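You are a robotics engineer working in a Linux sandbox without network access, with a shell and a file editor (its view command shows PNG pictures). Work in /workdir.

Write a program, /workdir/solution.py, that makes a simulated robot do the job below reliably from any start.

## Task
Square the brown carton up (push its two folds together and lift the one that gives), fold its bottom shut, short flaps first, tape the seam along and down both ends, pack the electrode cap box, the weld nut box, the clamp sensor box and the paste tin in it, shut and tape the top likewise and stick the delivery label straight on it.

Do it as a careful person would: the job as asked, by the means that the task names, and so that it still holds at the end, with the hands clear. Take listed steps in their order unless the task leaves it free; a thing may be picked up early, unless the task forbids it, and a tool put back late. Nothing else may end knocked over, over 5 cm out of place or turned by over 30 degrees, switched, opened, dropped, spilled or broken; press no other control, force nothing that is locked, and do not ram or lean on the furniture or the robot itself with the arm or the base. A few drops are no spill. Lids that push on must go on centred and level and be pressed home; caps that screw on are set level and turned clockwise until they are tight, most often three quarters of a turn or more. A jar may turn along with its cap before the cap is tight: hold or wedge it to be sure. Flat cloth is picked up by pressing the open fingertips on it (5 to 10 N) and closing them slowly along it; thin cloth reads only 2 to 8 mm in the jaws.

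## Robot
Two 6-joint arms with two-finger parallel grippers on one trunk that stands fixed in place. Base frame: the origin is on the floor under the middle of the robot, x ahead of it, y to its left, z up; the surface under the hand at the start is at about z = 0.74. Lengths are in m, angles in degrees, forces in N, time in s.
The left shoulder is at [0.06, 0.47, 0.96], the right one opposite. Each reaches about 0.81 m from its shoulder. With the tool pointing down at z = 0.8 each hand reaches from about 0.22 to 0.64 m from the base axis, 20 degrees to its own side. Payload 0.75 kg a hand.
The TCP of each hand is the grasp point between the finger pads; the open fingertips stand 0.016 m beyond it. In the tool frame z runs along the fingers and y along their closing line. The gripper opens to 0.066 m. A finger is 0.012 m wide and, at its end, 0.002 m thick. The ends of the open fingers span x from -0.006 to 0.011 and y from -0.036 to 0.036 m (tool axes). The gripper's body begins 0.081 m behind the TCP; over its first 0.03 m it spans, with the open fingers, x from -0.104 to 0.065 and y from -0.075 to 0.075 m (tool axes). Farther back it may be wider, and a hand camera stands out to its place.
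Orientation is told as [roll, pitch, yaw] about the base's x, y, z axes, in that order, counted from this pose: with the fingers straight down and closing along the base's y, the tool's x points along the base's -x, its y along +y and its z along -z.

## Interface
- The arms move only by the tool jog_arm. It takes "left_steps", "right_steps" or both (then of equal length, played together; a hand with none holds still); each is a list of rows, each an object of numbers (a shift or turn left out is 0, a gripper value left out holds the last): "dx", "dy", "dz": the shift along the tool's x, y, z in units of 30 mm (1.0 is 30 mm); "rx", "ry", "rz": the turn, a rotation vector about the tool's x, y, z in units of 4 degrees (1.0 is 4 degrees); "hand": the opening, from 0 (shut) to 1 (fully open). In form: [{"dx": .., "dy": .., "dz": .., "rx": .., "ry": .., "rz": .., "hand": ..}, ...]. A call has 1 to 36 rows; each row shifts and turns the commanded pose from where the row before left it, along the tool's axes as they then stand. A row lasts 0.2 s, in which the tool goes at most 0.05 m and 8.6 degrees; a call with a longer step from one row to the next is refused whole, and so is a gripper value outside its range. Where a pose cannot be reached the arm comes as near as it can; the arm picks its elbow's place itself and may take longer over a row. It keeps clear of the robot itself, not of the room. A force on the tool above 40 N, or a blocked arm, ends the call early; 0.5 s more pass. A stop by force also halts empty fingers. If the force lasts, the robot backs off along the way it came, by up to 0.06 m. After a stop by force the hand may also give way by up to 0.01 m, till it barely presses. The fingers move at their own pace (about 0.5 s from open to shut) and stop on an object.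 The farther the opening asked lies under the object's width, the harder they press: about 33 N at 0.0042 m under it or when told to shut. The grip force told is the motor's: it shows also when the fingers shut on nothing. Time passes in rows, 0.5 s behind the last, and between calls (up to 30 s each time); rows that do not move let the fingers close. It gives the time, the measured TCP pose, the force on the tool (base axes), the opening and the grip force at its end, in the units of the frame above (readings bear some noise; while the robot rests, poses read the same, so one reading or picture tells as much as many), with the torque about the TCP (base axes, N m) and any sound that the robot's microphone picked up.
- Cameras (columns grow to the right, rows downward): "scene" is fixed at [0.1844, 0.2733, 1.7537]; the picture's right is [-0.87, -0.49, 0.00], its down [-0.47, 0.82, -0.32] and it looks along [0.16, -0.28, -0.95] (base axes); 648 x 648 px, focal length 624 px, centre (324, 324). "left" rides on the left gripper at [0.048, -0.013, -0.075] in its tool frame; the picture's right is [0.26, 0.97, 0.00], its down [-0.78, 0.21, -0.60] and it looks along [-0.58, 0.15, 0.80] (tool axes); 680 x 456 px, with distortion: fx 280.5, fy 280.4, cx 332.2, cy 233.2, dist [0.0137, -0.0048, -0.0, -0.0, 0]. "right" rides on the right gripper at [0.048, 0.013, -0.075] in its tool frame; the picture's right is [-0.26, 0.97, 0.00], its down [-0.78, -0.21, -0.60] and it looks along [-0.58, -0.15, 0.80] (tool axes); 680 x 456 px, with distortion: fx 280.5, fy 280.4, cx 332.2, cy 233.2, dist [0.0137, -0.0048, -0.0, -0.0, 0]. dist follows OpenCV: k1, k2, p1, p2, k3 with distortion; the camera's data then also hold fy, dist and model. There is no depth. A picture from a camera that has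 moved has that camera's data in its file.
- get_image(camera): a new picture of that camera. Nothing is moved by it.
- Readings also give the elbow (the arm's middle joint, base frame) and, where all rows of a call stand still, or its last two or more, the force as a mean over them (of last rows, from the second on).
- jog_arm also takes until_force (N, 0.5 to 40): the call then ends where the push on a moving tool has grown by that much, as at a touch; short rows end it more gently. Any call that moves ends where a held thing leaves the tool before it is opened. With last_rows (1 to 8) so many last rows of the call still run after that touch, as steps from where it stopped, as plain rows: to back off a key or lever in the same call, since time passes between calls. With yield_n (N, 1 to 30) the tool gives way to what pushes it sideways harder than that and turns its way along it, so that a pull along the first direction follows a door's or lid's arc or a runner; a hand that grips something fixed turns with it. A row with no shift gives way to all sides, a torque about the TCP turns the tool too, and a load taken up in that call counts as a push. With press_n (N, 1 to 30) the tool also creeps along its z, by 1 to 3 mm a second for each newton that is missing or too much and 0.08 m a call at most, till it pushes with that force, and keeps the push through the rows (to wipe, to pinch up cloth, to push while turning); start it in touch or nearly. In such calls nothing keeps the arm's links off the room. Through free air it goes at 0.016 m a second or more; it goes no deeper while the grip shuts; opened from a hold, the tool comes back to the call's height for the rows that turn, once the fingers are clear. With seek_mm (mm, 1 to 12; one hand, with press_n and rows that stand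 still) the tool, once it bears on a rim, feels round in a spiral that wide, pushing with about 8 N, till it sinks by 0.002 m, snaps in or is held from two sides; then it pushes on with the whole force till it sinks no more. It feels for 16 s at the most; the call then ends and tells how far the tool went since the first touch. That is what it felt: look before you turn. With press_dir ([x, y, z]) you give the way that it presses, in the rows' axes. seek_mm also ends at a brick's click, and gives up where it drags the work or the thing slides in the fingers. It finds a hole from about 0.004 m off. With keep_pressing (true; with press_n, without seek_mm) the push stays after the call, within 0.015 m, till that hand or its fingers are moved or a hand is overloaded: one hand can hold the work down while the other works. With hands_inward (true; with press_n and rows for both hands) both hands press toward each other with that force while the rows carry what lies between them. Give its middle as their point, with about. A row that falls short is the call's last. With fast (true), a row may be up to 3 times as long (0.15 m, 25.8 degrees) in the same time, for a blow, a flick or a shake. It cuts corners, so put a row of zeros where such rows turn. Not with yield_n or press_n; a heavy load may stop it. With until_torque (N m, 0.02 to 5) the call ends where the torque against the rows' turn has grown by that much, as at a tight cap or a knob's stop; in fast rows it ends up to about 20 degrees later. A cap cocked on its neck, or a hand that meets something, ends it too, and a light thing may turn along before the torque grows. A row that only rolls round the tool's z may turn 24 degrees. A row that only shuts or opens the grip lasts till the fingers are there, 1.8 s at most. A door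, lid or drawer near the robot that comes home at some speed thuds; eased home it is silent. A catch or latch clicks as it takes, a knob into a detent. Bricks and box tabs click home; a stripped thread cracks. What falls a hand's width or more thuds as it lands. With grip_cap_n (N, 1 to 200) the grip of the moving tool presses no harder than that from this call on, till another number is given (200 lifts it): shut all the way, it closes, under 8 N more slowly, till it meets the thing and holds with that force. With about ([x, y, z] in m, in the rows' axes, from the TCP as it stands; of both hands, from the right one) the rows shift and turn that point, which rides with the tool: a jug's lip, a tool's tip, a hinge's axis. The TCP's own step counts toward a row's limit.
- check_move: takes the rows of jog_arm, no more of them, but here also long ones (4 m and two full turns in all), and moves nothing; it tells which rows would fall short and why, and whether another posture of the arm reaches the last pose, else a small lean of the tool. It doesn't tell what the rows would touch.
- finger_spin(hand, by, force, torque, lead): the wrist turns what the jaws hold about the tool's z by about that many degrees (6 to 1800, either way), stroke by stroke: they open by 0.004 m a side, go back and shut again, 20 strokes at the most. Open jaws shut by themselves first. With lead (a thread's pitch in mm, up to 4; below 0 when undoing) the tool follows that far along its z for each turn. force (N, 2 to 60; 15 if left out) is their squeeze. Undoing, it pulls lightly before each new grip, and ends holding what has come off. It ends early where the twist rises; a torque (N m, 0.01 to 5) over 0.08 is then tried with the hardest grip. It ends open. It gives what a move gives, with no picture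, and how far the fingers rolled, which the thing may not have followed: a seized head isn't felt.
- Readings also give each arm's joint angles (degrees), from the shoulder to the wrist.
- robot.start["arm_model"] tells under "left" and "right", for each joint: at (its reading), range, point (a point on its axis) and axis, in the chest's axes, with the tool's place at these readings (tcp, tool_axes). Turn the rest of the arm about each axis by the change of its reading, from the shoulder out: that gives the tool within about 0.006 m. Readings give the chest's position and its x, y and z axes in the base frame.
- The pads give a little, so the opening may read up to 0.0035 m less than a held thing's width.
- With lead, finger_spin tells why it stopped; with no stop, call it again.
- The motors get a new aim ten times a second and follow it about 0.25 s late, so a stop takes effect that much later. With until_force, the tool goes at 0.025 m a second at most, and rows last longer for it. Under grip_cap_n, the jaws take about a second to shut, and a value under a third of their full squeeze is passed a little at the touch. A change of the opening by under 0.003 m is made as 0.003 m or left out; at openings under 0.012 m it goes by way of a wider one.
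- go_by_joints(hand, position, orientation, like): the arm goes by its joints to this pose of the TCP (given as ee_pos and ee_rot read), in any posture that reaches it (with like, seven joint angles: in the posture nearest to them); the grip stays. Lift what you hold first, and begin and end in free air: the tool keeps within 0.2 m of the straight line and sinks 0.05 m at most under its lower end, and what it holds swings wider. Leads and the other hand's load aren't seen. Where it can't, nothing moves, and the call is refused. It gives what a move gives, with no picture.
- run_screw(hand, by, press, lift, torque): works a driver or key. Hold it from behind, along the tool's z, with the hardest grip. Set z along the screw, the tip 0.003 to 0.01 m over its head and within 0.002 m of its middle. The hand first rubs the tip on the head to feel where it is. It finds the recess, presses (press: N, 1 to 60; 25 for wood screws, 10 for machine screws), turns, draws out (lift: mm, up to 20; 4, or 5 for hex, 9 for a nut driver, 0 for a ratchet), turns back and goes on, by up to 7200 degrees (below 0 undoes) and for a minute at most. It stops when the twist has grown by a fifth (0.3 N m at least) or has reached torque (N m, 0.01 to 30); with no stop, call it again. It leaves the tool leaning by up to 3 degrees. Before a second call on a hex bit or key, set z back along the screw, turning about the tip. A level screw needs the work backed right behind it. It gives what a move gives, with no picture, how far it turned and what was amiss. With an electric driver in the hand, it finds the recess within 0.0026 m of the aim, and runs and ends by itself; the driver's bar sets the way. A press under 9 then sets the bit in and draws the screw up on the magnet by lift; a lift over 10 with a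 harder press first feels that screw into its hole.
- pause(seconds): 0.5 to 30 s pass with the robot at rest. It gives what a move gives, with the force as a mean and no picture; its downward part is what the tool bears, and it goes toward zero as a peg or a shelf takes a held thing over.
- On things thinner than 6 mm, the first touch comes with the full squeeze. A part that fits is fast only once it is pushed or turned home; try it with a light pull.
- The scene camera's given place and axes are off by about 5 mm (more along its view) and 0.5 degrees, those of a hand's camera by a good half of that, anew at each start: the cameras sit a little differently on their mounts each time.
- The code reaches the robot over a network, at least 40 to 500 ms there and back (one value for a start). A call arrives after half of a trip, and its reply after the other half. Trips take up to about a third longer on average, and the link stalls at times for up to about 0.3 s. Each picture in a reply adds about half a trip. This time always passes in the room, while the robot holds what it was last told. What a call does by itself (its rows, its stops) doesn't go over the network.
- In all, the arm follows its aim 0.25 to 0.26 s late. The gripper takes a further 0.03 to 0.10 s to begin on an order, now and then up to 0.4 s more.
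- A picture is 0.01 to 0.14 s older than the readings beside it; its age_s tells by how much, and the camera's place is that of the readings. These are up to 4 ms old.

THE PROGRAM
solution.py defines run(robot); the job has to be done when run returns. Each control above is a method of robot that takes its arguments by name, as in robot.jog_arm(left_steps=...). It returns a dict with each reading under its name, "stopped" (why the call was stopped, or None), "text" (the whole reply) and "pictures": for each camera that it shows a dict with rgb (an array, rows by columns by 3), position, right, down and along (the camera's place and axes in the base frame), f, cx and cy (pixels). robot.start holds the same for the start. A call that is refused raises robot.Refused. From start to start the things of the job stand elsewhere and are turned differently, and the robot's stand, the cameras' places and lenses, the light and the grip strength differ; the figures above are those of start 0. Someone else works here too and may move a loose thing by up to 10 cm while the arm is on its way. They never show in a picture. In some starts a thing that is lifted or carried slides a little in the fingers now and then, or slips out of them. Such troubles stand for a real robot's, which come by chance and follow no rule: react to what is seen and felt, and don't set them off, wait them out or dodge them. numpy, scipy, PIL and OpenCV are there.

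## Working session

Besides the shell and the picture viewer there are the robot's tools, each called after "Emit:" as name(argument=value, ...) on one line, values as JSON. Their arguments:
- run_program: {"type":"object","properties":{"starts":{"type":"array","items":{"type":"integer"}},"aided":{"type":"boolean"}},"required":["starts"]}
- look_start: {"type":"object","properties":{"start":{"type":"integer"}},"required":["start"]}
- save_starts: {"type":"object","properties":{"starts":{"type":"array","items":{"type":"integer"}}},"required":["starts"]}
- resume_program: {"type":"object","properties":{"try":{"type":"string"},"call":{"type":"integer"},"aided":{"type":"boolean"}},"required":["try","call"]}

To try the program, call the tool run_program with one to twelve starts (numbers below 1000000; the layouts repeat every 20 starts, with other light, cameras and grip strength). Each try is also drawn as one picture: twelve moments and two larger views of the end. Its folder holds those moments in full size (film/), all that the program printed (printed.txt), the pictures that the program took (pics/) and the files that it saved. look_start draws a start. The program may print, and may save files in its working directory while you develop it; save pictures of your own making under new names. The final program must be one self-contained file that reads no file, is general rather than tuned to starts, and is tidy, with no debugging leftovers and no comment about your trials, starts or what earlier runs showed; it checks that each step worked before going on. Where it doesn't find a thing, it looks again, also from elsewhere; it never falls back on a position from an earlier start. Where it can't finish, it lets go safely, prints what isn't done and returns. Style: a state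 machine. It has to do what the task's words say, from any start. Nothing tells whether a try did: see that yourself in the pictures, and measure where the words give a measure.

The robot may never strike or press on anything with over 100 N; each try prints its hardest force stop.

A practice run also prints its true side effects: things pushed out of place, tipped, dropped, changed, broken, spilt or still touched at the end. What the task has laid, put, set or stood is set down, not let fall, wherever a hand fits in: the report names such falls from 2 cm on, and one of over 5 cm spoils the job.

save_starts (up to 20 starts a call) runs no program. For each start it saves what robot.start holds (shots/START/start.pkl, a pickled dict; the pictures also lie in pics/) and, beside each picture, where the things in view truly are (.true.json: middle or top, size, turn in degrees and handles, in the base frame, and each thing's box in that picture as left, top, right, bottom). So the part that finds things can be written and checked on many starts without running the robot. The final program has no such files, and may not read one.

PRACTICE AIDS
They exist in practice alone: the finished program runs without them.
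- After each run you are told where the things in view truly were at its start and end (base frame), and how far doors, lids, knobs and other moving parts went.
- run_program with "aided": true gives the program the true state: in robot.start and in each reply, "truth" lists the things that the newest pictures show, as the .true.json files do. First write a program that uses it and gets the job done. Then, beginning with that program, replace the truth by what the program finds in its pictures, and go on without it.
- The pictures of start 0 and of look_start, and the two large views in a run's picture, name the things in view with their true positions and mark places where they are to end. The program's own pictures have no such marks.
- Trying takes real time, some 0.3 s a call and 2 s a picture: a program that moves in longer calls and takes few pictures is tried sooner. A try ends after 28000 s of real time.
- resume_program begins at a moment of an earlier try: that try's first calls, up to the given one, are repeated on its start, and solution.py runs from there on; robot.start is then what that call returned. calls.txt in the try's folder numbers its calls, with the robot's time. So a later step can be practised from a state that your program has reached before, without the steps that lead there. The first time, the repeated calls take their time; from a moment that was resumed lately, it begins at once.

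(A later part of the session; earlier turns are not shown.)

```bash
cd /workdir; ls; ls src dev; wc -l src/*; cat src/10_math.py src/15_solids.py
```

```text
__pycache__
dev
pics
runs
shots
solution.py
src
start0
v
dev:
cal1.py
cal2.py
col.py
core.py
crop.py
design.py
det1.py
det2.py
det3.py
e1.py
e10.py
e11.py
e12.py
e13.py
e14.py
e15.py
e16.py
e17.py
e18.py
e19.py
e2.py
e20.py
e21.py
e22.py
e23.py
e24.py
e25.py
e26.py
e27.py
e28.py
e2b.py
e3.py
e4.py
e5.py
e6.py
e7.py
e8.py
e9.py
fit.py
fit2.py
fit3.py
fric.py
hooks.py
lay.py
lay2.py
lib.py
mk.sh
mk2.sh
mont.py
off.py
ov.py
sfm.py
stiff.py
two.sh
vis.py

src:
10_math.py
15_solids.py
20_arms.py
30_views.py
40_fit.py
  118 src/10_math.py
  139 src/15_solids.py
  287 src/20_arms.py
  146 src/30_views.py
  170 src/40_fit.py
  860 total
import cv2
import numpy as np
from scipy import sparse
from scipy.optimize import least_squares
from scipy.sparse.csgraph import connected_components
from scipy.sparse.linalg import spsolve

X, Y, Z = np.eye(3)
TABLE = 0.74
SIDES = {"left": -1.0, "right": 1.0}


class Failed(Exception):
    """A step did not work."""


# ---------------------------------------------------------------- geometry

def vec(*values):
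    return np.array(values, float)


def norm(v):
    return float(np.linalg.norm(v))


def unit(v):
    return np.asarray(v, float) / norm(v)


def cosd(angle):
    return np.cos(np.radians(angle))


def sind(angle):
    return np.sin(np.radians(angle))


def wrap(angle, period=360.0):
    return (angle + period / 2) % period - period / 2


def heading(v):
    return float(np.degrees(np.arctan2(v[1], v[0])))


def turn(rotvec):
    """Rotation matrix of a rotation vector in degrees."""
    return cv2.Rodrigues(np.radians(np.asarray(rotvec, float)))[0]


def rotvec(rotation):
    return np.degrees(cv2.Rodrigues(np.ascontiguousarray(rotation))[0].ravel())


def axes_zx(z, x):
    z = unit(z)
    x = unit(x - z * (x @ z))
    return np.column_stack([x, np.cross(z, x), z])


def axes_zy(z, y):
    z = unit(z)
    y = unit(y - z * (y @ z))
    return np.column_stack([np.cross(y, z), y, z])


class Pose:
    """A place p and axes R. pose @ pose chains two, pose(point) maps points."""

    def __init__(self, p=(0, 0, 0), R=np.eye(3)):
        self.p = np.array(p, float)
        self.R = np.array(R, float)

    def __matmul__(self, other):
        return Pose(self.p + self.R @ other.p, self.R @ other.R)

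    def __call__(self, *points):
        points = np.asarray(points[0] if len(points) == 1 else points, float)
        return points @ self.R.T + self.p

    def __add__(self, shift):
        return Pose(self.p + shift, self.R)

    def inverse(self):
        return Pose(-self.R.T @ self.p, self.R.T)

    def toward(self, other, part):
        return Pose(self.p + part * (other.p - self.p), self.R @ turn(part * rotvec(self.R.T @ other.R)))

    def gap(self, other):
        """Distance and angle to another pose."""
        return norm(other.p - self.p), norm(rotvec(self.R.T @ other.R))


def level(p, yaw):
    return Pose(p, turn(yaw * Z))


DOWN = np.diag([-1.0, 1.0, -1.0])
FINGERTIP = vec(0, 0, 0.016)
FULL_OPENING = 0.066


def tool_at(point, R, held=FINGERTIP):
    """The tool pose with axes R that puts the tool's point `held` at `point`."""
    return Pose(np.asarray(point, float) - R @ held, R)


def from_euler(angles):
    roll, pitch, yaw = angles
    return turn(yaw * Z) @ turn(pitch * Y) @ turn(roll * X) @ DOWN


def to_euler(R):
    M = R @ DOWN
    return np.degrees([np.arctan2(M[2, 1], M[2, 2]), -np.arcsin(np.clip(M[2, 0], -1, 1)),
                       np.arctan2(M[1, 0], M[0, 0])])


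# ---------------------------------------------------------------- solids

class Solid:
    """A block with its middle and axes at `pose`."""

    def __init__(self, pose, size):
        self.pose = pose
        self.size = np.array(size, float)

    def moved(self, pose):
        return Solid(pose @ self.pose, self.size)

    def corners(self):
        return self.pose(np.array([(x, y, z) for x in (-0.5, 0.5) for y in (-0.5, 0.5) for z in (-0.5, 0.5)]) * self.size)

    def skin(self, spacing):
        """Points spread over its faces."""
        ticks = [np.linspace(-0.5, 0.5, int(np.ceil(length / spacing)) + 1) for length in self.size]
        grid = np.stack(np.meshgrid(*ticks), -1).reshape(-1, 3)
        return self.pose(grid[np.abs(grid).max(1) > 0.499] * self.size)


def span(xs, ys, zs):
    low, high = np.sort([xs, ys, zs]).T
    return Solid(Pose((low + high) / 2), high - low)


def drum(middle, radius, height):
    """Points round both ends of an upright cylinder."""
    return np.array([(radius * cosd(a), radius * sind(a), z * height) for a in range(0, 360, 15) for z in (-0.5, 0.5)]) + middle


class Crowd:
    """Solids gathered for quick tests of distance."""

    def __init__(self, solids):
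        self.middles = np.array([s.pose.p for s in solids]).reshape(-1, 3)
        self.axes = np.array([s.pose.R for s in solids]).reshape(-1, 3, 3)
        self.halves = np.array([s.size / 2 for s in solids]).reshape(-1, 1, 3)

    def distance(self, points, horizon=0.06):
        """The least distance from the points to a solid: below zero inside one, and `horizon` at the most."""
        middle = points.mean(0)
        radius = np.linalg.norm(points - middle, axis=1).max()
        near = self.distances(middle[None], slice(None))[:, 0] < radius + horizon
        return min(horizon, float(self.distances(points, near).min())) if near.any() else horizon

    def distances(self, points, chosen):
        over = np.abs((points - self.middles[chosen, None]) @ self.axes[chosen]) - self.halves[chosen]
        return np.linalg.norm(np.maximum(over, 0), axis=2) + np.minimum(over.max(2), 0)


WRIST_PARTS = [span((-0.026, 0.026), (-0.075, 0.075), (-0.112, -0.081)),
               span((0.026, 0.066), (-0.03, 0.03), (-0.112, -0.078)),
               span((-0.107, -0.026), (-0.022, 0.022), (-0.13, -0.081)),
               span((-0.045, 0.035), (-0.036, 0.036), (-0.22, -0.112))]
WRIST_SKIN = np.vstack([part.skin(0.02) for part in WRIST_PARTS])
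FINGER_SKIN = np.array([(x * (1 + 22 * back), y * (0.003 + 0.38 * back), 0.016 - back)
                        for back in np.linspace(0, 0.09, 8) for x in (-0.006, 0.009) for y in (0, 1)])
FOREARM_PART = span((-0.032, 0.032), (-0.036, 0.036), (-0.33, 0))
FOREARM_SKIN = FOREARM_PART.skin(0.04)
FURNITURE = [span((-0.5, 1.2), (-1.2, 1.2), (0.5, TABLE)), span((-0.5, 0.165), (-0.7, 0.7), (0.5, 0.835))]


def hand_skin(width):
    finger = FINGER_SKIN + Y * width / 2
    return np.vstack([WRIST_SKIN, finger, finger * (1, -1, 1)])


def hand_solids(width):
    return WRIST_PARTS + [span((-0.012, 0.016), (-width / 2 - 0.014, width / 2 + 0.014), (-0.025, 0.016)),
                          span((-0.018, 0.026), (-width / 2 - 0.034, width / 2 + 0.034), (-0.081, -0.025))]


# ---------------------------------------------------------------- the carton's shape

LENGTH, WIDTH, HEIGHT, CARD = 0.24, 0.17, 0.101, 0.004
WALLS = ("front", "right", "back", "left")
HINGE = {"front": 0.0505, "back": 0.0505, "left": 0.047, "right": 0.047}
FLAP = {"front": 0.087, "back": 0.087, "left": 0.086, "right": 0.086}
HALF_LENGTH, HALF_WIDTH, HALF_HEIGHT = LENGTH / 2 + CARD, WIDTH / 2 + CARD, HEIGHT / 2 + CARD / 2


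class Carton:
    """The carton in its own axes: x across, y along its length, z through its open ends.

    `spread` is the angle between the front and the left wall: 0 when flat, 90 when square.
    `flaps[end, wall]` is the angle of a flap, 0 when open and 90 when shut; `end` is 1 at +z, else -1.
    """

    def __init__(self, pose, spread=90.0, flaps=None):
        self.pose = pose
        self.spread = spread
        self.flaps = dict(flaps or {(end, wall): 0.0 for end in (1, -1) for wall in WALLS})

    def changed(self, pose=None, spread=None, **upper):
        flaps = {**self.flaps, **{(1, wall): angle for wall, angle in upper.items()}}
        return Carton(pose or self.pose, self.spread if spread is None else spread, flaps)

    def fold(self, name):
        """A fold between two walls, named by the wall that follows it."""
        across = WIDTH / 2 * vec(sind(self.spread), -cosd(self.spread), 0)
        x, y = {"front": (-1, 1), "right": (-1, -1), "back": (1, -1), "left": (1, 1)}[name]
        return x * across + y * LENGTH / 2 * Y

    def wall(self, name):
        """The middle of a wall; x points out of the carton."""
        start, end = self.fold(name), self.fold(WALLS[(WALLS.index(name) + 1) % 4])
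        R = axes_zy(Z, end - start)
        return self.pose @ Pose((start + end) / 2 + R[:, 0] * CARD / 2, R)

    def flap(self, end, name, angle=None):
        """The middle of a flap's crease; x points out of its outer face and z toward its free edge."""
        angle = self.flaps[end, name] if angle is None else angle
        return self.wall(name) @ Pose(R=np.diag([1.0, end, end])) @ Pose(HINGE[name] * Z, turn(-angle * Y))

    def panels(self):
        panels = {}
        for name in WALLS:
            long = name in ("front", "back")
            panels[name] = Solid(self.wall(name), (CARD, LENGTH if long else WIDTH, HEIGHT))
            for end in (1, -1):
                panels[end, name] = Solid(self.flap(end, name) @ Pose(FLAP[name] / 2 * Z),
                                          (CARD, LENGTH if long else WIDTH - 0.006, FLAP[name]))
        return panels

    def solids(self):
        return list(self.panels().values())

    def pieces(self):
        return [panel.corners() for panel in self.solids()]


def lying(values, spread):
    """The carton with the middle of its front wall on the table at (x, y, yaw), its bottom toward the robot."""
    middle = Pose((0, -WIDTH / 2 * cosd(spread), CARD + WIDTH / 2 * sind(spread)), turn(-90 * Y))
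    return Carton(level((*values[:2], TABLE), values[2]) @ middle, spread)
```

```bash
cd /workdir; cat src/20_arms.py
```

```text
# ---------------------------------------------------------------- arms

UPPER_ARM, FOREARM, HAND = vec(0.06, 0, 0.3), 0.3, 0.2
JOINT_RANGE = np.array([[-165, 165], [-98, 67], [17, 173], [-168, 168], [-98, 112], [-168, 168]], float)
FRICTION = vec(0.11, 0.12, 0.36, 0.22, 0.22, 0.16)
FRICTION_PER_NM = vec(0, 0.08, 0, 0, 0, 0)
SAG_PER_NM = vec(0, 0.18, 0.06, 0.7, 0.3, 0.8)
GIVE_PER_NM = vec(0.85, 0.22, 0.25, 1.0, 0.8, 1.0)


def shoulder(side):
    return vec(0.06, -0.47 * SIDES[side], 0.96)


def chain(side, q):
    """Tool pose, and a point on each joint's axis with that axis."""
    s = SIDES[side]
    base = turn(s * q[0] * Z)
    upper = base @ turn(q[1] * Y)
    fore = base @ turn((q[1] + q[2]) * Y)
    elbow = shoulder(side) + upper @ UPPER_ARM
    wrist = elbow + FOREARM * fore[:, 2]
    rolled = fore @ turn(s * q[3] * Z)
    R = rolled @ turn(q[4] * Y) @ turn(s * q[5] * Z)
    points = np.array([shoulder(side), shoulder(side), elbow, wrist, wrist, wrist])
    axes = np.array([s * Z, base[:, 1], base[:, 1], s * fore[:, 2], rolled[:, 1], s * R[:, 2]])
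    return Pose(wrist + HAND * R[:, 2], R), points, axes


def forward(side, q):
    return chain(side, q)[0]


def inverse(side, pose, near=None):
    """Joint angles for a tool pose (nearest to `near`, else with the wrist bent down), or None."""
    s = SIDES[side]
    w = pose.p - HAND * pose.R[:, 2] - shoulder(side)
    a, b = norm(UPPER_ARM), FOREARM
    cosine = (w @ w - a * a - b * b) / (2 * a * b)
    if abs(cosine) > 1:
        return None
    bend, crank = np.degrees(np.arccos(cosine)), heading(UPPER_ARM[[2, 0]])
    lean = heading((w[2], np.hypot(w[0], w[1]))) - heading((a + b * cosine, b * sind(bend))) - crank
    M = (turn(heading(w) * Z) @ turn((lean + bend + crank) * Y)).T @ pose.R
    pitch = np.degrees(np.arccos(np.clip(M[2, 2], -1, 1)))
    roll, spin = heading(M[:2, 2]), heading((-M[2, 0], M[2, 1]))
    options = [vec(s * heading(w), lean, bend + crank, s * wrap(roll + flip), sign * pitch, s * wrap(spin + flip))
               for flip, sign in ((0, 1), (180, -1))]
    q = options[0] if near is None else min(options, key=lambda q: np.abs(q - near).sum())
    return q if np.all(q >= JOINT_RANGE[:, 0]) and np.all(q <= JOINT_RANGE[:, 1]) else None


def weight_torques(side, q, load=(0.0, (0, 0, 0))):
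    """The torque of the arm's and its load's weight about each joint."""
    tool, points, axes = chain(side, q)
    masses = [(2, 0.8, (points[1] + points[2]) / 2), (3, 0.9, (points[2] + points[3]) / 2),
              (6, 0.75, tool(-0.015, 0, -0.105)), (6, load[0], tool(load[1]))]
    torques = np.zeros(6)
    for joints, mass, centre in masses:
        arm = centre - points[:joints]
        torques[:joints] += 9.81 * mass * (axes[:joints, 1] * arm[:, 0] - axes[:joints, 0] * arm[:, 1])
    return torques


def push_torques(side, q, force, point):
    """The joint torques with which the tool's `point` pushes with `force`."""
    tool, points, axes = chain(side, q)
    return np.cross(axes, tool(point) - points) @ force


class Arm:
    """One arm. Poses are true ones: the joints' zero errors, sag and friction are allowed for."""

    def __init__(self, side):
        self.side = side
        self.zero = np.zeros(6)
        self.load = (0.0, (0, 0, 0))
        self.point = FINGERTIP
        self.carried = []

    def read(self, reply):
        self.angles = np.delete(np.array(reply[self.side + "_joint angles"], float), 2)
        self.reading = Pose(reply[self.side + "_ee_pos"], from_euler(reply[self.side + "_ee_rot"]))
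        self.force = np.array(reply[self.side + "_wrist_force"], float)
        self.width = float(reply[self.side + "_width"])

    @property
    def pose(self):
        return forward(self.side, self.angles + self.zero)

    @property
    def goal(self):
        return forward(self.side, self.q)

    def take_measured(self):
        """The robot has set its command to where the arm is."""
        self.sent = self.reading
        self.lead, self.trim, self.push = np.zeros(6), np.zeros(6), np.zeros(3)
        self.q = self.angles + self.zero

    def command_for(self, q):
        """Step the goal to q; gives the joint angles to ask for so that the arm gets there."""
        self.lead = np.clip(self.lead + (q - self.q) / 0.2, -1, 1)
        self.q = q
        torques = weight_torques(self.side, q, self.load)
        friction = FRICTION + FRICTION_PER_NM * np.abs(torques)
        give = GIVE_PER_NM * push_torques(self.side, q, self.push, self.point)
        return q - self.zero + self.trim - SAG_PER_NM * torques + self.lead * friction + give

    def frames(self, q):
        tool, points, axes = chain(self.side, q)
        return tool, Pose(points[3], axes_zy(points[3] - points[2], axes[4]))

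    def solids(self, q=None, width=None):
        tool, forearm = self.frames(self.q if q is None else q)
        parts = hand_solids(self.width if width is None else width) + self.carried
        return [part.moved(tool) for part in parts] + [FOREARM_PART.moved(forearm)]

    def clearance(self, q, crowd, width):
        tool, forearm = self.frames(q)
        return min(crowd.distance(tool(hand_skin(width))), crowd.distance(forearm(FOREARM_SKIN)),
                   *(crowd.distance(tool(part.skin(0.02))) for part in self.carried))

    def line(self, start, poses):
        path = [start]
        for pose in poses:
            q = inverse(self.side, pose, path[-1])
            if q is None or np.abs(q - path[-1]).max() > 60:
                raise Failed(f"the {self.side} arm cannot follow its path")
            path.append(q)
        return path[1:]


def other(side):
    return "left" if side == "right" else "right"


def joint_steps(side, start, end, step, swing):
    """Even steps of the joints, in each of which the tool goes and turns no more than so much."""
    samples = [forward(side, q) for q in np.linspace(start, end, 7)]
    count = max(6 * max(d / step, a / swing) for d, a in (a.gap(b) for a, b in zip(samples, samples[1:])))
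    count = max(count, np.abs(end - start).max() / (1.6 * swing), 1)
    return list(np.linspace(start, end, int(np.ceil(count)) + 1)[1:])


def find_route(arm, end, crowd, width, margin):
    """Joint angles, from where the arm is to `end`, between which it moves clear of the crowd."""
    side, start = arm.side, arm.q
    ends = [(forward(side, q)(FINGERTIP), arm.clearance(q, crowd, width)) for q in (start, end)]

    def free(a, b):
        steps = joint_steps(side, a, b, 0.015, 5.0)
        for q in steps[::-4] + steps:
            tip = forward(side, q)(FINGERTIP)
            needed = min(margin, *(gap - 0.003 + 0.1 * norm(tip - at) for at, gap in ends))
            if arm.clearance(q, crowd, width) < needed:
                return False
        return True

    if free(start, end):
        return [start, end]
    chance = np.random.default_rng(0)

    def aside(q):
        for _ in range(20):
            pose = forward(side, q)
            shift = chance.uniform(0, 0.12) * Z - chance.uniform(0, 0.08) * pose.R[:, 2] + chance.normal(0, 0.03, 3)
            found = inverse(side, pose + shift, q)
            if found is not None:
                return found
        return q - chance.uniform(3, 15) * np.eye(6)[1]

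    def cost(route):
        return sum(norm((b - a) * (1, 1, 1, 0.4, 0.4, 0.25)) for a, b in zip(route, route[1:]))

    for stops in (1, 2, 3):
        routes = [[start] + [aside(start + (end - start) * part) for part in parts] + [end]
                  for parts in np.sort(np.clip(chance.uniform(-0.4, 1.4, (40 * stops, stops)), 0, 1))]
        for route in sorted(routes, key=cost):
            if all(free(a, b) for a, b in zip(route, route[1:])):
                return route
    raise Failed(f"the {side} arm finds no free way")


class Arms:
    """Both arms, moved together through jog_arm."""

    def __init__(self, robot):
        self.robot = robot
        self.left, self.right = Arm("left"), Arm("right")
        self.arms = {"left": self.left, "right": self.right}
        self.note(robot.start)
        for arm in self.arms.values():
            arm.take_measured()

    def __getitem__(self, side):
        return self.arms[side]

    def note(self, reply):
        self.reply = reply
        for arm in self.arms.values():
            arm.read(reply)

    def anchor(self, side):
        """Give a free arm its goal as an absolute pose, so that later steps count from a known place."""
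        arm = self[side]
        q = arm.command_for(arm.q)
        arm.sent = forward(side, q)
        self.note(self.robot.go_by_joints(hand=side, position=arm.sent.p.tolist(),
                                          orientation=to_euler(arm.sent.R).tolist(),
                                          like=np.insert(q, 2, 0).tolist()))

    def play(self, paths, openings=None, pushes=None, **options):
        """Run joint paths of equal length. Gives the reason of a stop, or None."""
        openings = openings or {}
        count = len(next(iter(paths.values())))
        rows, goals = {side: [] for side in paths}, []
        sent = {side: self[side].sent for side in paths}
        for i in range(count):
            for side, push in (pushes or {}).items():
                self[side].push = self[side].push + (push - self[side].push) / (count - i)
            targets = {side: forward(side, self[side].command_for(path[i])) for side, path in paths.items()}
            gaps = [sent[side].gap(targets[side]) for side in paths]
            parts = int(np.ceil(max(max(d / 0.048, a / 8.3, 1e-6) for d, a in gaps)))
            for k in range(parts):
                for side in paths:
                    before = sent[side]
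                    sent[side] = before.toward(targets[side], 1 / (parts - k))
                    step = before.inverse() @ sent[side]
                    row = dict(zip(("dx", "dy", "dz", "rx", "ry", "rz"),
                                   (*(step.p / 0.03).tolist(), *(rotvec(step.R) / 4).tolist())))
                    if side in openings:
                        widths = np.atleast_1d(openings[side])
                        width = np.interp((i + 1) / count, np.linspace(0, 1, len(widths)), widths)
                        row["hand"] = float(np.clip(width / FULL_OPENING, 0, 1))
                    rows[side].append(row)
                goals.append(dict(sent))
        for first in range(0, len(goals), 36):
            steps = {side + "_steps": rows[side][first:first + 36] for side in paths}
            self.note(self.robot.jog_arm(**steps, **options))
            for side in paths:
                self[side].sent = goals[first:first + 36][-1][side]
            if self.reply["stopped"]:
                for arm in self.arms.values():
                    arm.take_measured()
                return self.reply["stopped"]
        return None

    def move(self, left=None, right=None, step=0.03, swing=7.0, rows=1, openings=None, about=FINGERTIP, **options):
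        """Straight moves of the tool's point `about` through a pose or a list of poses for each hand."""
        legs = {side: poses if isinstance(poses, list) else [poses]
                for side, poses in (("left", left), ("right", right)) if poses is not None}
        point, back = Pose(about), Pose(-np.asarray(about))
        at = {side: self[side].goal @ point for side in legs}
        poses = {side: [] for side in legs}
        for k in range(max(map(len, legs.values()))):
            to = {side: way[min(k, len(way) - 1)] @ point for side, way in legs.items()}
            gaps = [at[side].gap(to[side]) for side in legs]
            count = max(rows, *(int(np.ceil(max(d / step, a / swing) - 1e-6)) for d, a in gaps))
            for side in legs:
                poses[side] += [at[side].toward(to[side], i / count) @ back for i in range(1, count + 1)]
            at = to
        return self.play({side: self[side].line(self[side].q, poses[side]) for side in legs}, openings, **options)

    def travel(self, side, goal, things, width=None, margin=0.025):
        """A free move to a pose or to joint angles, round the things and the other arm."""
        arm = self[side]
        end = inverse(side, goal) if isinstance(goal, Pose) else goal
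        if end is None:
            raise Failed(f"a pose is out of the {side} arm's reach")
        crowd = Crowd(things + FURNITURE + self[other(side)].solids())
        last = arm.width if width is None else width
        if arm.clearance(end, crowd, last) < 0:
            raise Failed(f"there is no room where the {side} hand is to go")
        narrow = min(arm.width, last)
        stops = find_route(arm, end, crowd, narrow, margin)
        path = [arm.q] * int((arm.width - narrow) / 0.025)
        path += [q for a, b in zip(stops, stops[1:]) for q in joint_steps(side, a, b, 0.04, 7.5)]
        widths = [narrow] * (len(path) + 1) + [last] * 2 * (last > narrow)
        if self.play({side: path + [end] * 2 * (last > narrow)}, None if width is None else {side: widths}):
            raise Failed(f"the {side} arm met something on its way")

    def grip(self, side, width, **options):
        row = {"hand": float(np.clip(width / FULL_OPENING, 0, 1))}
        self.note(self.robot.jog_arm(**{side + "_steps": [row]}, **options))
```

```bash
cd /workdir; cat src/30_views.py src/40_fit.py
```

```text
# ---------------------------------------------------------------- cameras and their calibration

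CAMERAS = ("left", "right", "scene")
CAMERA_ON_TOOL = {side: Pose((0.048, s * 0.013, -0.075), axes_zx((-0.58, -s * 0.15, 0.80), vec(-s * 0.26, 0.97, 0)))
                  for side, s in SIDES.items()}
ARM_SPREAD = [1.0, 0.6, 0.6, 3.0, 2.0, 3.0] + [0.003] * 3
MOUNT_SPREAD = {camera: [0.007] * 3 + [0.6] * 3 if camera == "scene" else [0.003] * 3 + [0.3] * 3 for camera in CAMERAS}
WOBBLE = [0.0005] * 3 + [0.06] * 3


class View:
    """A picture freed of distortion. Its pose has x to the right, y downward and z along the line of sight."""

    def __init__(self, camera, picture, angles=None):
        self.camera, self.angles = camera, angles
        self.focal = vec(picture["f"], picture.get("fy", picture["f"]))
        self.centre = vec(picture["cx"], picture["cy"]) - 0.5
        self.rgb = np.ascontiguousarray(picture["rgb"])
        if "dist" in picture:
            lens = np.column_stack([np.diag([*self.focal, 0])[:, :2], [*self.centre, 1]])
            self.rgb = cv2.undistort(self.rgb, lens, np.array(picture["dist"], float))
        self.size = np.array(self.rgb.shape[1::-1])
        self.told = self.pose = Pose(picture["position"], axes_zx(picture["along"], np.array(picture["right"])))
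        self.table, self.maps = None, {}

    def correct(self, errors):
        """Allow for six joint zeros, the shift of the shoulder, and the shift and turn of the camera on its mount."""
        self.pose = self.told @ Pose(errors[9:12], turn(errors[12:]))
        if self.angles is not None:
            read, true = forward(self.camera, self.angles), forward(self.camera, self.angles + errors[:6])
            self.pose = true @ read.inverse() @ self.pose + errors[6:9]

    def depths(self, points):
        return (points - self.pose.p) @ self.pose.R[:, 2]

    def pixels(self, points):
        local = (points - self.pose.p) @ self.pose.R
        return self.centre + self.focal * local[..., :2] / np.maximum(local[..., 2:], 0.01)

    def rays(self, pixels):
        flat = (np.asarray(pixels, float) - self.centre) / self.focal
        rays = np.concatenate([flat, np.ones_like(flat[..., :1])], -1) @ self.pose.R.T
        return rays / np.linalg.norm(rays, axis=-1, keepdims=True)

    def on_level(self, pixels, z):
        """Where the pixels' rays meet the level plane at height z."""
        rays = self.rays(pixels)
        return self.pose.p + rays * (z - self.pose.p[2]) / np.minimum(rays[..., 2:], -1e-3)

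    def shows(self, pixels, border=4):
        return np.all((pixels > border) & (pixels < self.size - 1 - border), axis=-1)


def features(view):
    grey = cv2.cvtColor(view.rgb, cv2.COLOR_RGB2GRAY)
    lit = cv2.GaussianBlur(grey, (0, 0), 6) > 0.4 * np.percentile(grey, 85)
    mask = cv2.erode(lit.astype(np.uint8), np.ones((5, 5)))
    spots, looks = cv2.SIFT_create(2500, contrastThreshold=0.02).detectAndCompute(grey, mask)
    if looks is None:
        return np.zeros((0, 2)), np.zeros((0, 128), np.float32)
    return np.array([spot.pt for spot in spots]) - 0.25, np.sqrt(looks / looks.sum(1, keepdims=True))


def meeting_point(origins, rays):
    """The point nearest to some rays, and how widely they fan out."""
    across = np.eye(3) - rays[:, :, None] * rays[:, None, :]
    total = across.sum(0)
    return np.linalg.solve(total + 1e-9 * np.eye(3), np.einsum("nij,nj->i", across, origins)), np.linalg.eigvalsh(total)[0]


def landmarks(views):
    """Spots seen in several views: their places, and rows of (view, landmark, column, row) for each sighting."""
    found = [features(view) for view in views]
    links = []
    first = np.cumsum([0] + [len(pixels) for pixels, _ in found])
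    for i, j in zip(*np.triu_indices(len(views), 1)):
        if min(len(found[i][0]), len(found[j][0])) < 12:
            continue
        pairs = np.array([(a.queryIdx, a.trainIdx) for a, b in cv2.BFMatcher().knnMatch(found[i][1], found[j][1], k=2)
                          if a.distance < 0.75 * b.distance])
        if len(pairs) >= 12:
            flat = [(found[k][0][pairs[:, n]] - views[k].centre) / views[k].focal for n, k in enumerate((i, j))]
            agree = cv2.findEssentialMat(*flat, np.eye(3), cv2.RANSAC, 0.999, 1 / 280)[1]
            if agree is not None and agree.sum() >= 12:
                links += list(pairs[agree.ravel() > 0] + first[[i, j]])
    links = np.array(links, int).reshape(-1, 2)
    groups = connected_components(sparse.coo_matrix((np.ones(len(links)), links.T), shape=(first[-1],) * 2))[1]
    owners = np.repeat(np.arange(len(views)), np.diff(first))
    pixels = np.vstack([pixels for pixels, _ in found])
    places, sightings = [], []
    for group in np.flatnonzero(np.bincount(groups) >= 2):
        members = np.flatnonzero(groups == group)
        seen = [(views[owners[m]], pixels[m]) for m in members]
        place, fan = meeting_point(np.array([v.pose.p for v, _ in seen]), np.array([v.rays(px) for v, px in seen]))
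        if (len(set(owners[members])) == len(members) and fan > 0.02 and norm(place - (0.5, 0, 0.85)) < 0.7
                and all(norm(v.pixels(place) - px) < 0.15 * v.focal[0] for v, px in seen)):
            sightings += [(owners[m], len(places), *pixels[m]) for m in members]
            places.append(place)
    return np.array(places).reshape(-1, 3), np.array(sightings).reshape(-1, 4)


def adjust(views, places, sightings, pinned=()):
    """Fit the arms' errors and the cameras' mounts so that all views agree on the landmarks.

    The heights of the `pinned` landmarks are known. Sets the views' poses; gives a row of errors for each
    of CAMERAS, the landmarks' places and, for each view, how many of its sightings agree.
    """
    seer, mark = sightings[:, :2].astype(int).T
    owner = np.array([CAMERAS.index(view.camera) for view in views])
    focal, centre = np.array([v.focal for v in views])[seer], np.array([v.centre for v in views])[seer]
    loose = np.full(places.shape, 0.3)
    loose[list(pinned), 2] = 0.002
    spread = np.concatenate([*(ARM_SPREAD + MOUNT_SPREAD[camera] for camera in CAMERAS), WOBBLE * len(views), loose.ravel()])
    state = np.zeros(len(spread))
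    errors = state[:45].reshape(-1, 15)
    wobble = state[45:-places.size].reshape(-1, 6)
    drift = state[-places.size:].reshape(-1, 3)
    columns = np.hstack([15 * owner[seer, None] + np.arange(15), 45 + 6 * seer[:, None] + np.arange(6),
                         45 + wobble.size + 3 * mark[:, None] + np.arange(3)])
    for tolerance in np.geomspace(20, 0.6, 18):
        effects = np.zeros((len(views), 6, 21))
        for view, own, shaken, effect in zip(views, errors[owner], wobble, effects):
            view.correct(own + np.r_[np.zeros(9), shaken])
            effect[:, 9:] = np.tile(np.kron(np.diag([1, np.pi / 180]), view.pose.R), 2)
            if view.angles is not None:
                _, points, axes = chain(view.camera, view.angles + own[:6])
                effect[:, :6] = np.radians(np.hstack([np.cross(axes, view.pose.p - points), axes]).T)
                effect[:3, 6:9] = np.eye(3)
        axes = np.array([view.pose.R.T for view in views])[seer]
        offset = (places + drift)[mark] - np.array([view.pose.p for view in views])[seer]
        local = np.einsum("nij,nj->ni", axes, offset)
        depth = np.maximum(local[:, 2:], 0.05)
        miss = centre + focal * local[:, :2] / depth - sightings[:, 2:]
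        by_place = (axes[:, :2] - (local[:, :2] / depth)[:, :, None] * axes[:, 2:]) * (focal / depth)[:, :, None]
        by_pose = np.concatenate([-by_place, np.cross(by_place, offset[:, None])], 2)
        weight = 2 / np.sqrt(1 + (miss ** 2).sum(1) / tolerance ** 2)
        slopes = np.concatenate([by_pose @ effects[seer], by_place], 2) * weight[:, None, None]
        system = sparse.csr_matrix((slopes.ravel(), np.repeat(columns, 2, 0).ravel(), np.arange(0, slopes.size + 1, 24)),
                                   shape=(miss.size, len(state)))
        state -= spsolve((system.T @ system + sparse.diags(spread ** -2)).tocsc(),
                         system.T @ (miss * weight[:, None]).ravel() + state / spread ** 2)
    agreeing = np.linalg.norm(miss, axis=1) < 1
    sure = np.bincount(mark, agreeing) >= np.maximum(np.bincount(mark) - 1, 3)
    return errors, np.where(sure[:, None], places + drift, np.nan), np.bincount(seer, agreeing)


# ---------------------------------------------------------------- fitting shapes to pictures

HUES = {"card": vec(0.18, -0.19), "orange": vec(0.42, -0.36), "green": vec(-0.4, -0.16), "blue": vec(-0.35, 0.38),
        "yellow": vec(0.1, -0.55), "red": vec(0.85, 0.05), "tape": vec(0.4, -0.7)}


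def tones(view):
    """Logarithms of red over green, blue over green and green for each pixel."""
    red, green, blue = cv2.split(np.log(cv2.GaussianBlur(view.rgb.astype(np.float32), (0, 0), 0.7) + 2))
    return np.dstack([red - green, blue - green, green])


def table_tone(views):
    """The tone in which a camera shows the bare table."""
    places = np.mgrid[0.2:0.62:0.015, -0.7:0.55:0.015, TABLE:TABLE + 1].reshape(3, -1).T
    seen = []
    for view in views:
        pixels = view.pixels(places)
        columns, rows = pixels[view.shows(pixels) & (view.depths(places) > 0.05)].round().astype(int).T
        seen.append(tones(view)[rows, columns])
    seen = np.vstack(seen)
    seen = seen[seen[:, 2] > np.percentile(seen[:, 2], 90) - 0.5]
    tone = np.median(seen, 0)
    for radius in (0.12, 0.06, 0.04):
        tone = np.median(seen[np.linalg.norm(seen[:, :2] - tone[:2], axis=1) < radius], 0)
    return tone


def likeness(view, colour):
    """For each pixel: 1 where it has that colour, -1 where it has not, 0 where a dark part of the robot may hide it."""
    if colour not in view.maps:
        tone = tones(view) - view.table
        chroma, light = tone[..., :2], tone[..., 2]
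        dark = (light < -0.6) & (chroma[..., 1] > -0.07) & (np.abs(chroma[..., 0]) < 0.2) | (light < -2.0)
        if colour == "white":
            table = np.exp(view.table[2] + vec(view.table[0], 0, view.table[1]))
            level = (view.rgb / table).astype(np.float32)
            like = np.clip(5 * (np.minimum(level[..., 2], 1.15 * level[..., 0]) - 1.15), -5, 1.5)
        elif colour == "gun":
            like = np.maximum(likeness(view, "red"), likeness(view, "tape"))
            like[(chroma[..., 0] > 0.4) & (chroma[..., 1] < 0.1)] = 1
        else:
            hue = HUES[colour]
            along, across = chroma @ hue / (hue @ hue), np.abs(chroma @ vec(-hue[1], hue[0])) / (hue @ hue)
            least = 0.7 if colour == "orange" else 0.5
            like = np.clip((along - least) / 0.25, -1, np.clip((0.2 + 0.25 * along - across) / 0.06, -1, 1))
            like[dark | (along > 2.6) & (colour == "card")] = 0
        view.maps[colour] = like.astype(np.float32)
    return view.maps[colour]


def sample(image, pixels):
    pixels = pixels.astype(np.float32)
    return cv2.remap(image, pixels[..., 0], pixels[..., 1], cv2.INTER_LINEAR)


def silhouette(pieces, size):
    """A mask of the convex hulls of some sets of pixels."""
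    mask = np.zeros(size[::-1], np.uint8)
    for pixels in pieces:
        cv2.fillConvexPoly(mask, cv2.convexHull(np.round(16 * np.clip(pixels, -1e4, 1e4)).astype(np.int32)), 1, shift=4)
    return mask


def search(view, colour, shape, around, radius, yaws, border=None, cell=0.0025):
    """The best match of a level shape within `radius` of a place: (x, y, yaw) and its merit, 1 at the most.

    The shape has `colour` inside, and round it another one or, if given, that of `border`.
    """
    base = np.vstack(shape(vec(*around[:2], 0)))
    height = base[:, 2].mean()

    def footprint(points):
        return (view.on_level(view.pixels(points), height)[:, :2] - around[:2]) / cell

    half = int(1.1 * np.linalg.norm(footprint(base), axis=1).max()) + 7
    steps = np.arange(-half - int(radius / cell), half + int(radius / cell) + 1) * cell
    ground = np.stack([*np.meshgrid(around[0] + steps, around[1] + steps), np.full((len(steps),) * 2, height)], -1)
    pixels = np.where(view.depths(ground)[..., None] > 0.03, view.pixels(ground), -9)
    within = sample(likeness(view, colour), pixels)
    if colour == "white":
        within = np.clip(cv2.morphologyEx(within, cv2.MORPH_CLOSE, np.ones((3, 3))), -1, 1)
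    beside = -within if border is None else sample(likeness(view, border), pixels)
    best = (None, -np.inf)
    for yaw in yaws:
        inside = silhouette([footprint(piece) + half for piece in shape(vec(*around[:2], yaw))], (2 * half + 1,) * 2)
        ring = cv2.dilate(inside, np.ones((9, 9) if border is None else (5, 5))) - inside
        merits = sum(cv2.matchTemplate(image, (part / (2 * part.sum())).astype(np.float32), cv2.TM_CCORR)
                     for image, part in ((within, inside), (beside, ring)))
        _, merit, _, (column, row) = cv2.minMaxLoc(merits)
        if merit > best[1]:
            best = (vec(*ground[row + half, column + half, :2], yaw), merit)
    return best


def outline(view, pieces):
    """Points on the outline of some convex pieces, as mixtures of their corners, and the outward normals there."""
    first = np.cumsum([0] + [len(piece) for piece in pieces])
    ahead = [i for i, piece in enumerate(pieces) if view.depths(piece).min() > 0.02]
    corners = view.pixels(np.vstack(pieces))
    mixtures, normals = [np.zeros((0, first[-1]))], [np.zeros((0, 2))]
    for i in ahead:
        hull = first[i] + cv2.convexHull(corners[first[i]:first[i + 1]].astype(np.float32), returnPoints=False).ravel()
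        for a, b in zip(hull, np.roll(hull, -1)):
            edge = corners[b] - corners[a]
            count = min(int(norm(edge) / 4 + 0.6), 60)
            mixture = np.zeros((count, first[-1]))
            mixture[:, b] = (np.arange(count) + 0.5) / max(count, 1)
            mixture[:, a] = 1 - mixture[:, b]
            mixtures.append(mixture)
            normals.append(np.tile(vec(edge[1], -edge[0]) / max(norm(edge), 1e-9), (count, 1)))
    mixtures, normals = np.vstack(mixtures), np.vstack(normals)
    pixels = view.pixels(mixtures @ np.vstack(pieces))
    mixtures, normals, pixels = (part[view.shows(pixels, 8)] for part in (mixtures, normals, pixels))
    if len(pixels):
        mask = silhouette([corners[first[i]:first[i + 1]] for i in ahead], view.size)
        free = ~sample(mask, pixels[:, None] + normals[:, None] * vec(2, 4, 6)[:, None]).any(1)
        mixtures, normals = mixtures[free], normals[free]
    return mixtures, normals


def edge_offsets(like, pixels, normals, reach):
    """How far along each normal the nearest strong step from 1 to -1 lies, and whether there is one."""
    steps = np.arange(-np.ceil(reach.max()) - 4, np.ceil(reach.max()) + 4.1, 0.5)
    profiles = sample(like, pixels[:, None] + normals[:, None] * steps[:, None])
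    kernel = np.r_[np.ones(5), 0, -np.ones(5)] / 5
    drops = cv2.filter2D(profiles, -1, kernel[None].astype(np.float32))
    peaks = (drops >= np.roll(drops, 1, 1)) & (drops >= np.roll(drops, -1, 1)) & (drops > 1.1)
    peaks &= np.abs(steps) <= reach[:, None]
    best = np.argmax(peaks * (drops + 1 - np.abs(steps) / reach[:, None]), 1)
    near = np.maximum(drops - 0.8 * drops[np.arange(len(best)), best, None], 0) * (np.abs(steps - steps[best, None]) < 2)
    return (near * steps).sum(1) / np.maximum(near.sum(1), 1e-9), peaks.any(1)


def fit(views, colour, shape, guess, spread, reach=0.015):
    """Adjust a shape's values till its outline lies on the edges in the views.

    `shape(values)` gives convex pieces as arrays of corners; `spread` tells how far each value may be off.
    Gives the values, the share of the unhidden outline that agrees, and the length of that share.
    """
    guess, spread = np.array(guess, float), np.array(spread, float)
    change = np.zeros(len(guess))
    for limit in np.geomspace(reach, 0.003, 6):
        values = guess + spread * change
        pieces = shape(values)
        corners = np.vstack(pieces)
        moved = [np.vstack(shape(values + 0.01 * step)) for step in np.diag(spread)]
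        slopes, misses, agreed, judged = [np.zeros((0, len(guess)))], [np.zeros(0)], 0.0, 1e-9
        for view in views:
            mixtures, normals = outline(view, pieces)
            if not len(normals):
                continue
            like = likeness(view, colour)
            pixels = view.pixels(mixtures @ corners)
            scale = view.depths(mixtures @ corners) / view.focal[0]
            offsets, found = edge_offsets(like, pixels, normals, np.maximum(limit / scale, 2))
            slope = [((view.pixels(mixtures @ other_corners) - pixels) * normals).sum(1) for other_corners in moved]
            slopes.append((100 * np.array(slope) * scale).T[found])
            misses.append((offsets * scale)[found])
            sides = sample(like, pixels[:, None] + normals[:, None] * vec(-3, 3)[:, None])
            agreed += 4 * scale[found].sum()
            judged += 4 * scale[found | (np.abs(sides).min(1) > 0.3)].sum()
        slopes, misses, step = np.vstack(slopes), np.concatenate(misses), np.zeros(len(guess))
        for _ in range(6):
            weights = 1 / (0.002 ** 2 + (limit / 4) ** 2) / (1 + ((misses - slopes @ step) / (limit / 3)) ** 2)
            step = np.linalg.solve(slopes.T * weights @ slopes + np.eye(len(guess)), slopes.T * weights @ misses - change)
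        change += step
    return guess + spread * change, agreed / judged, agreed
```

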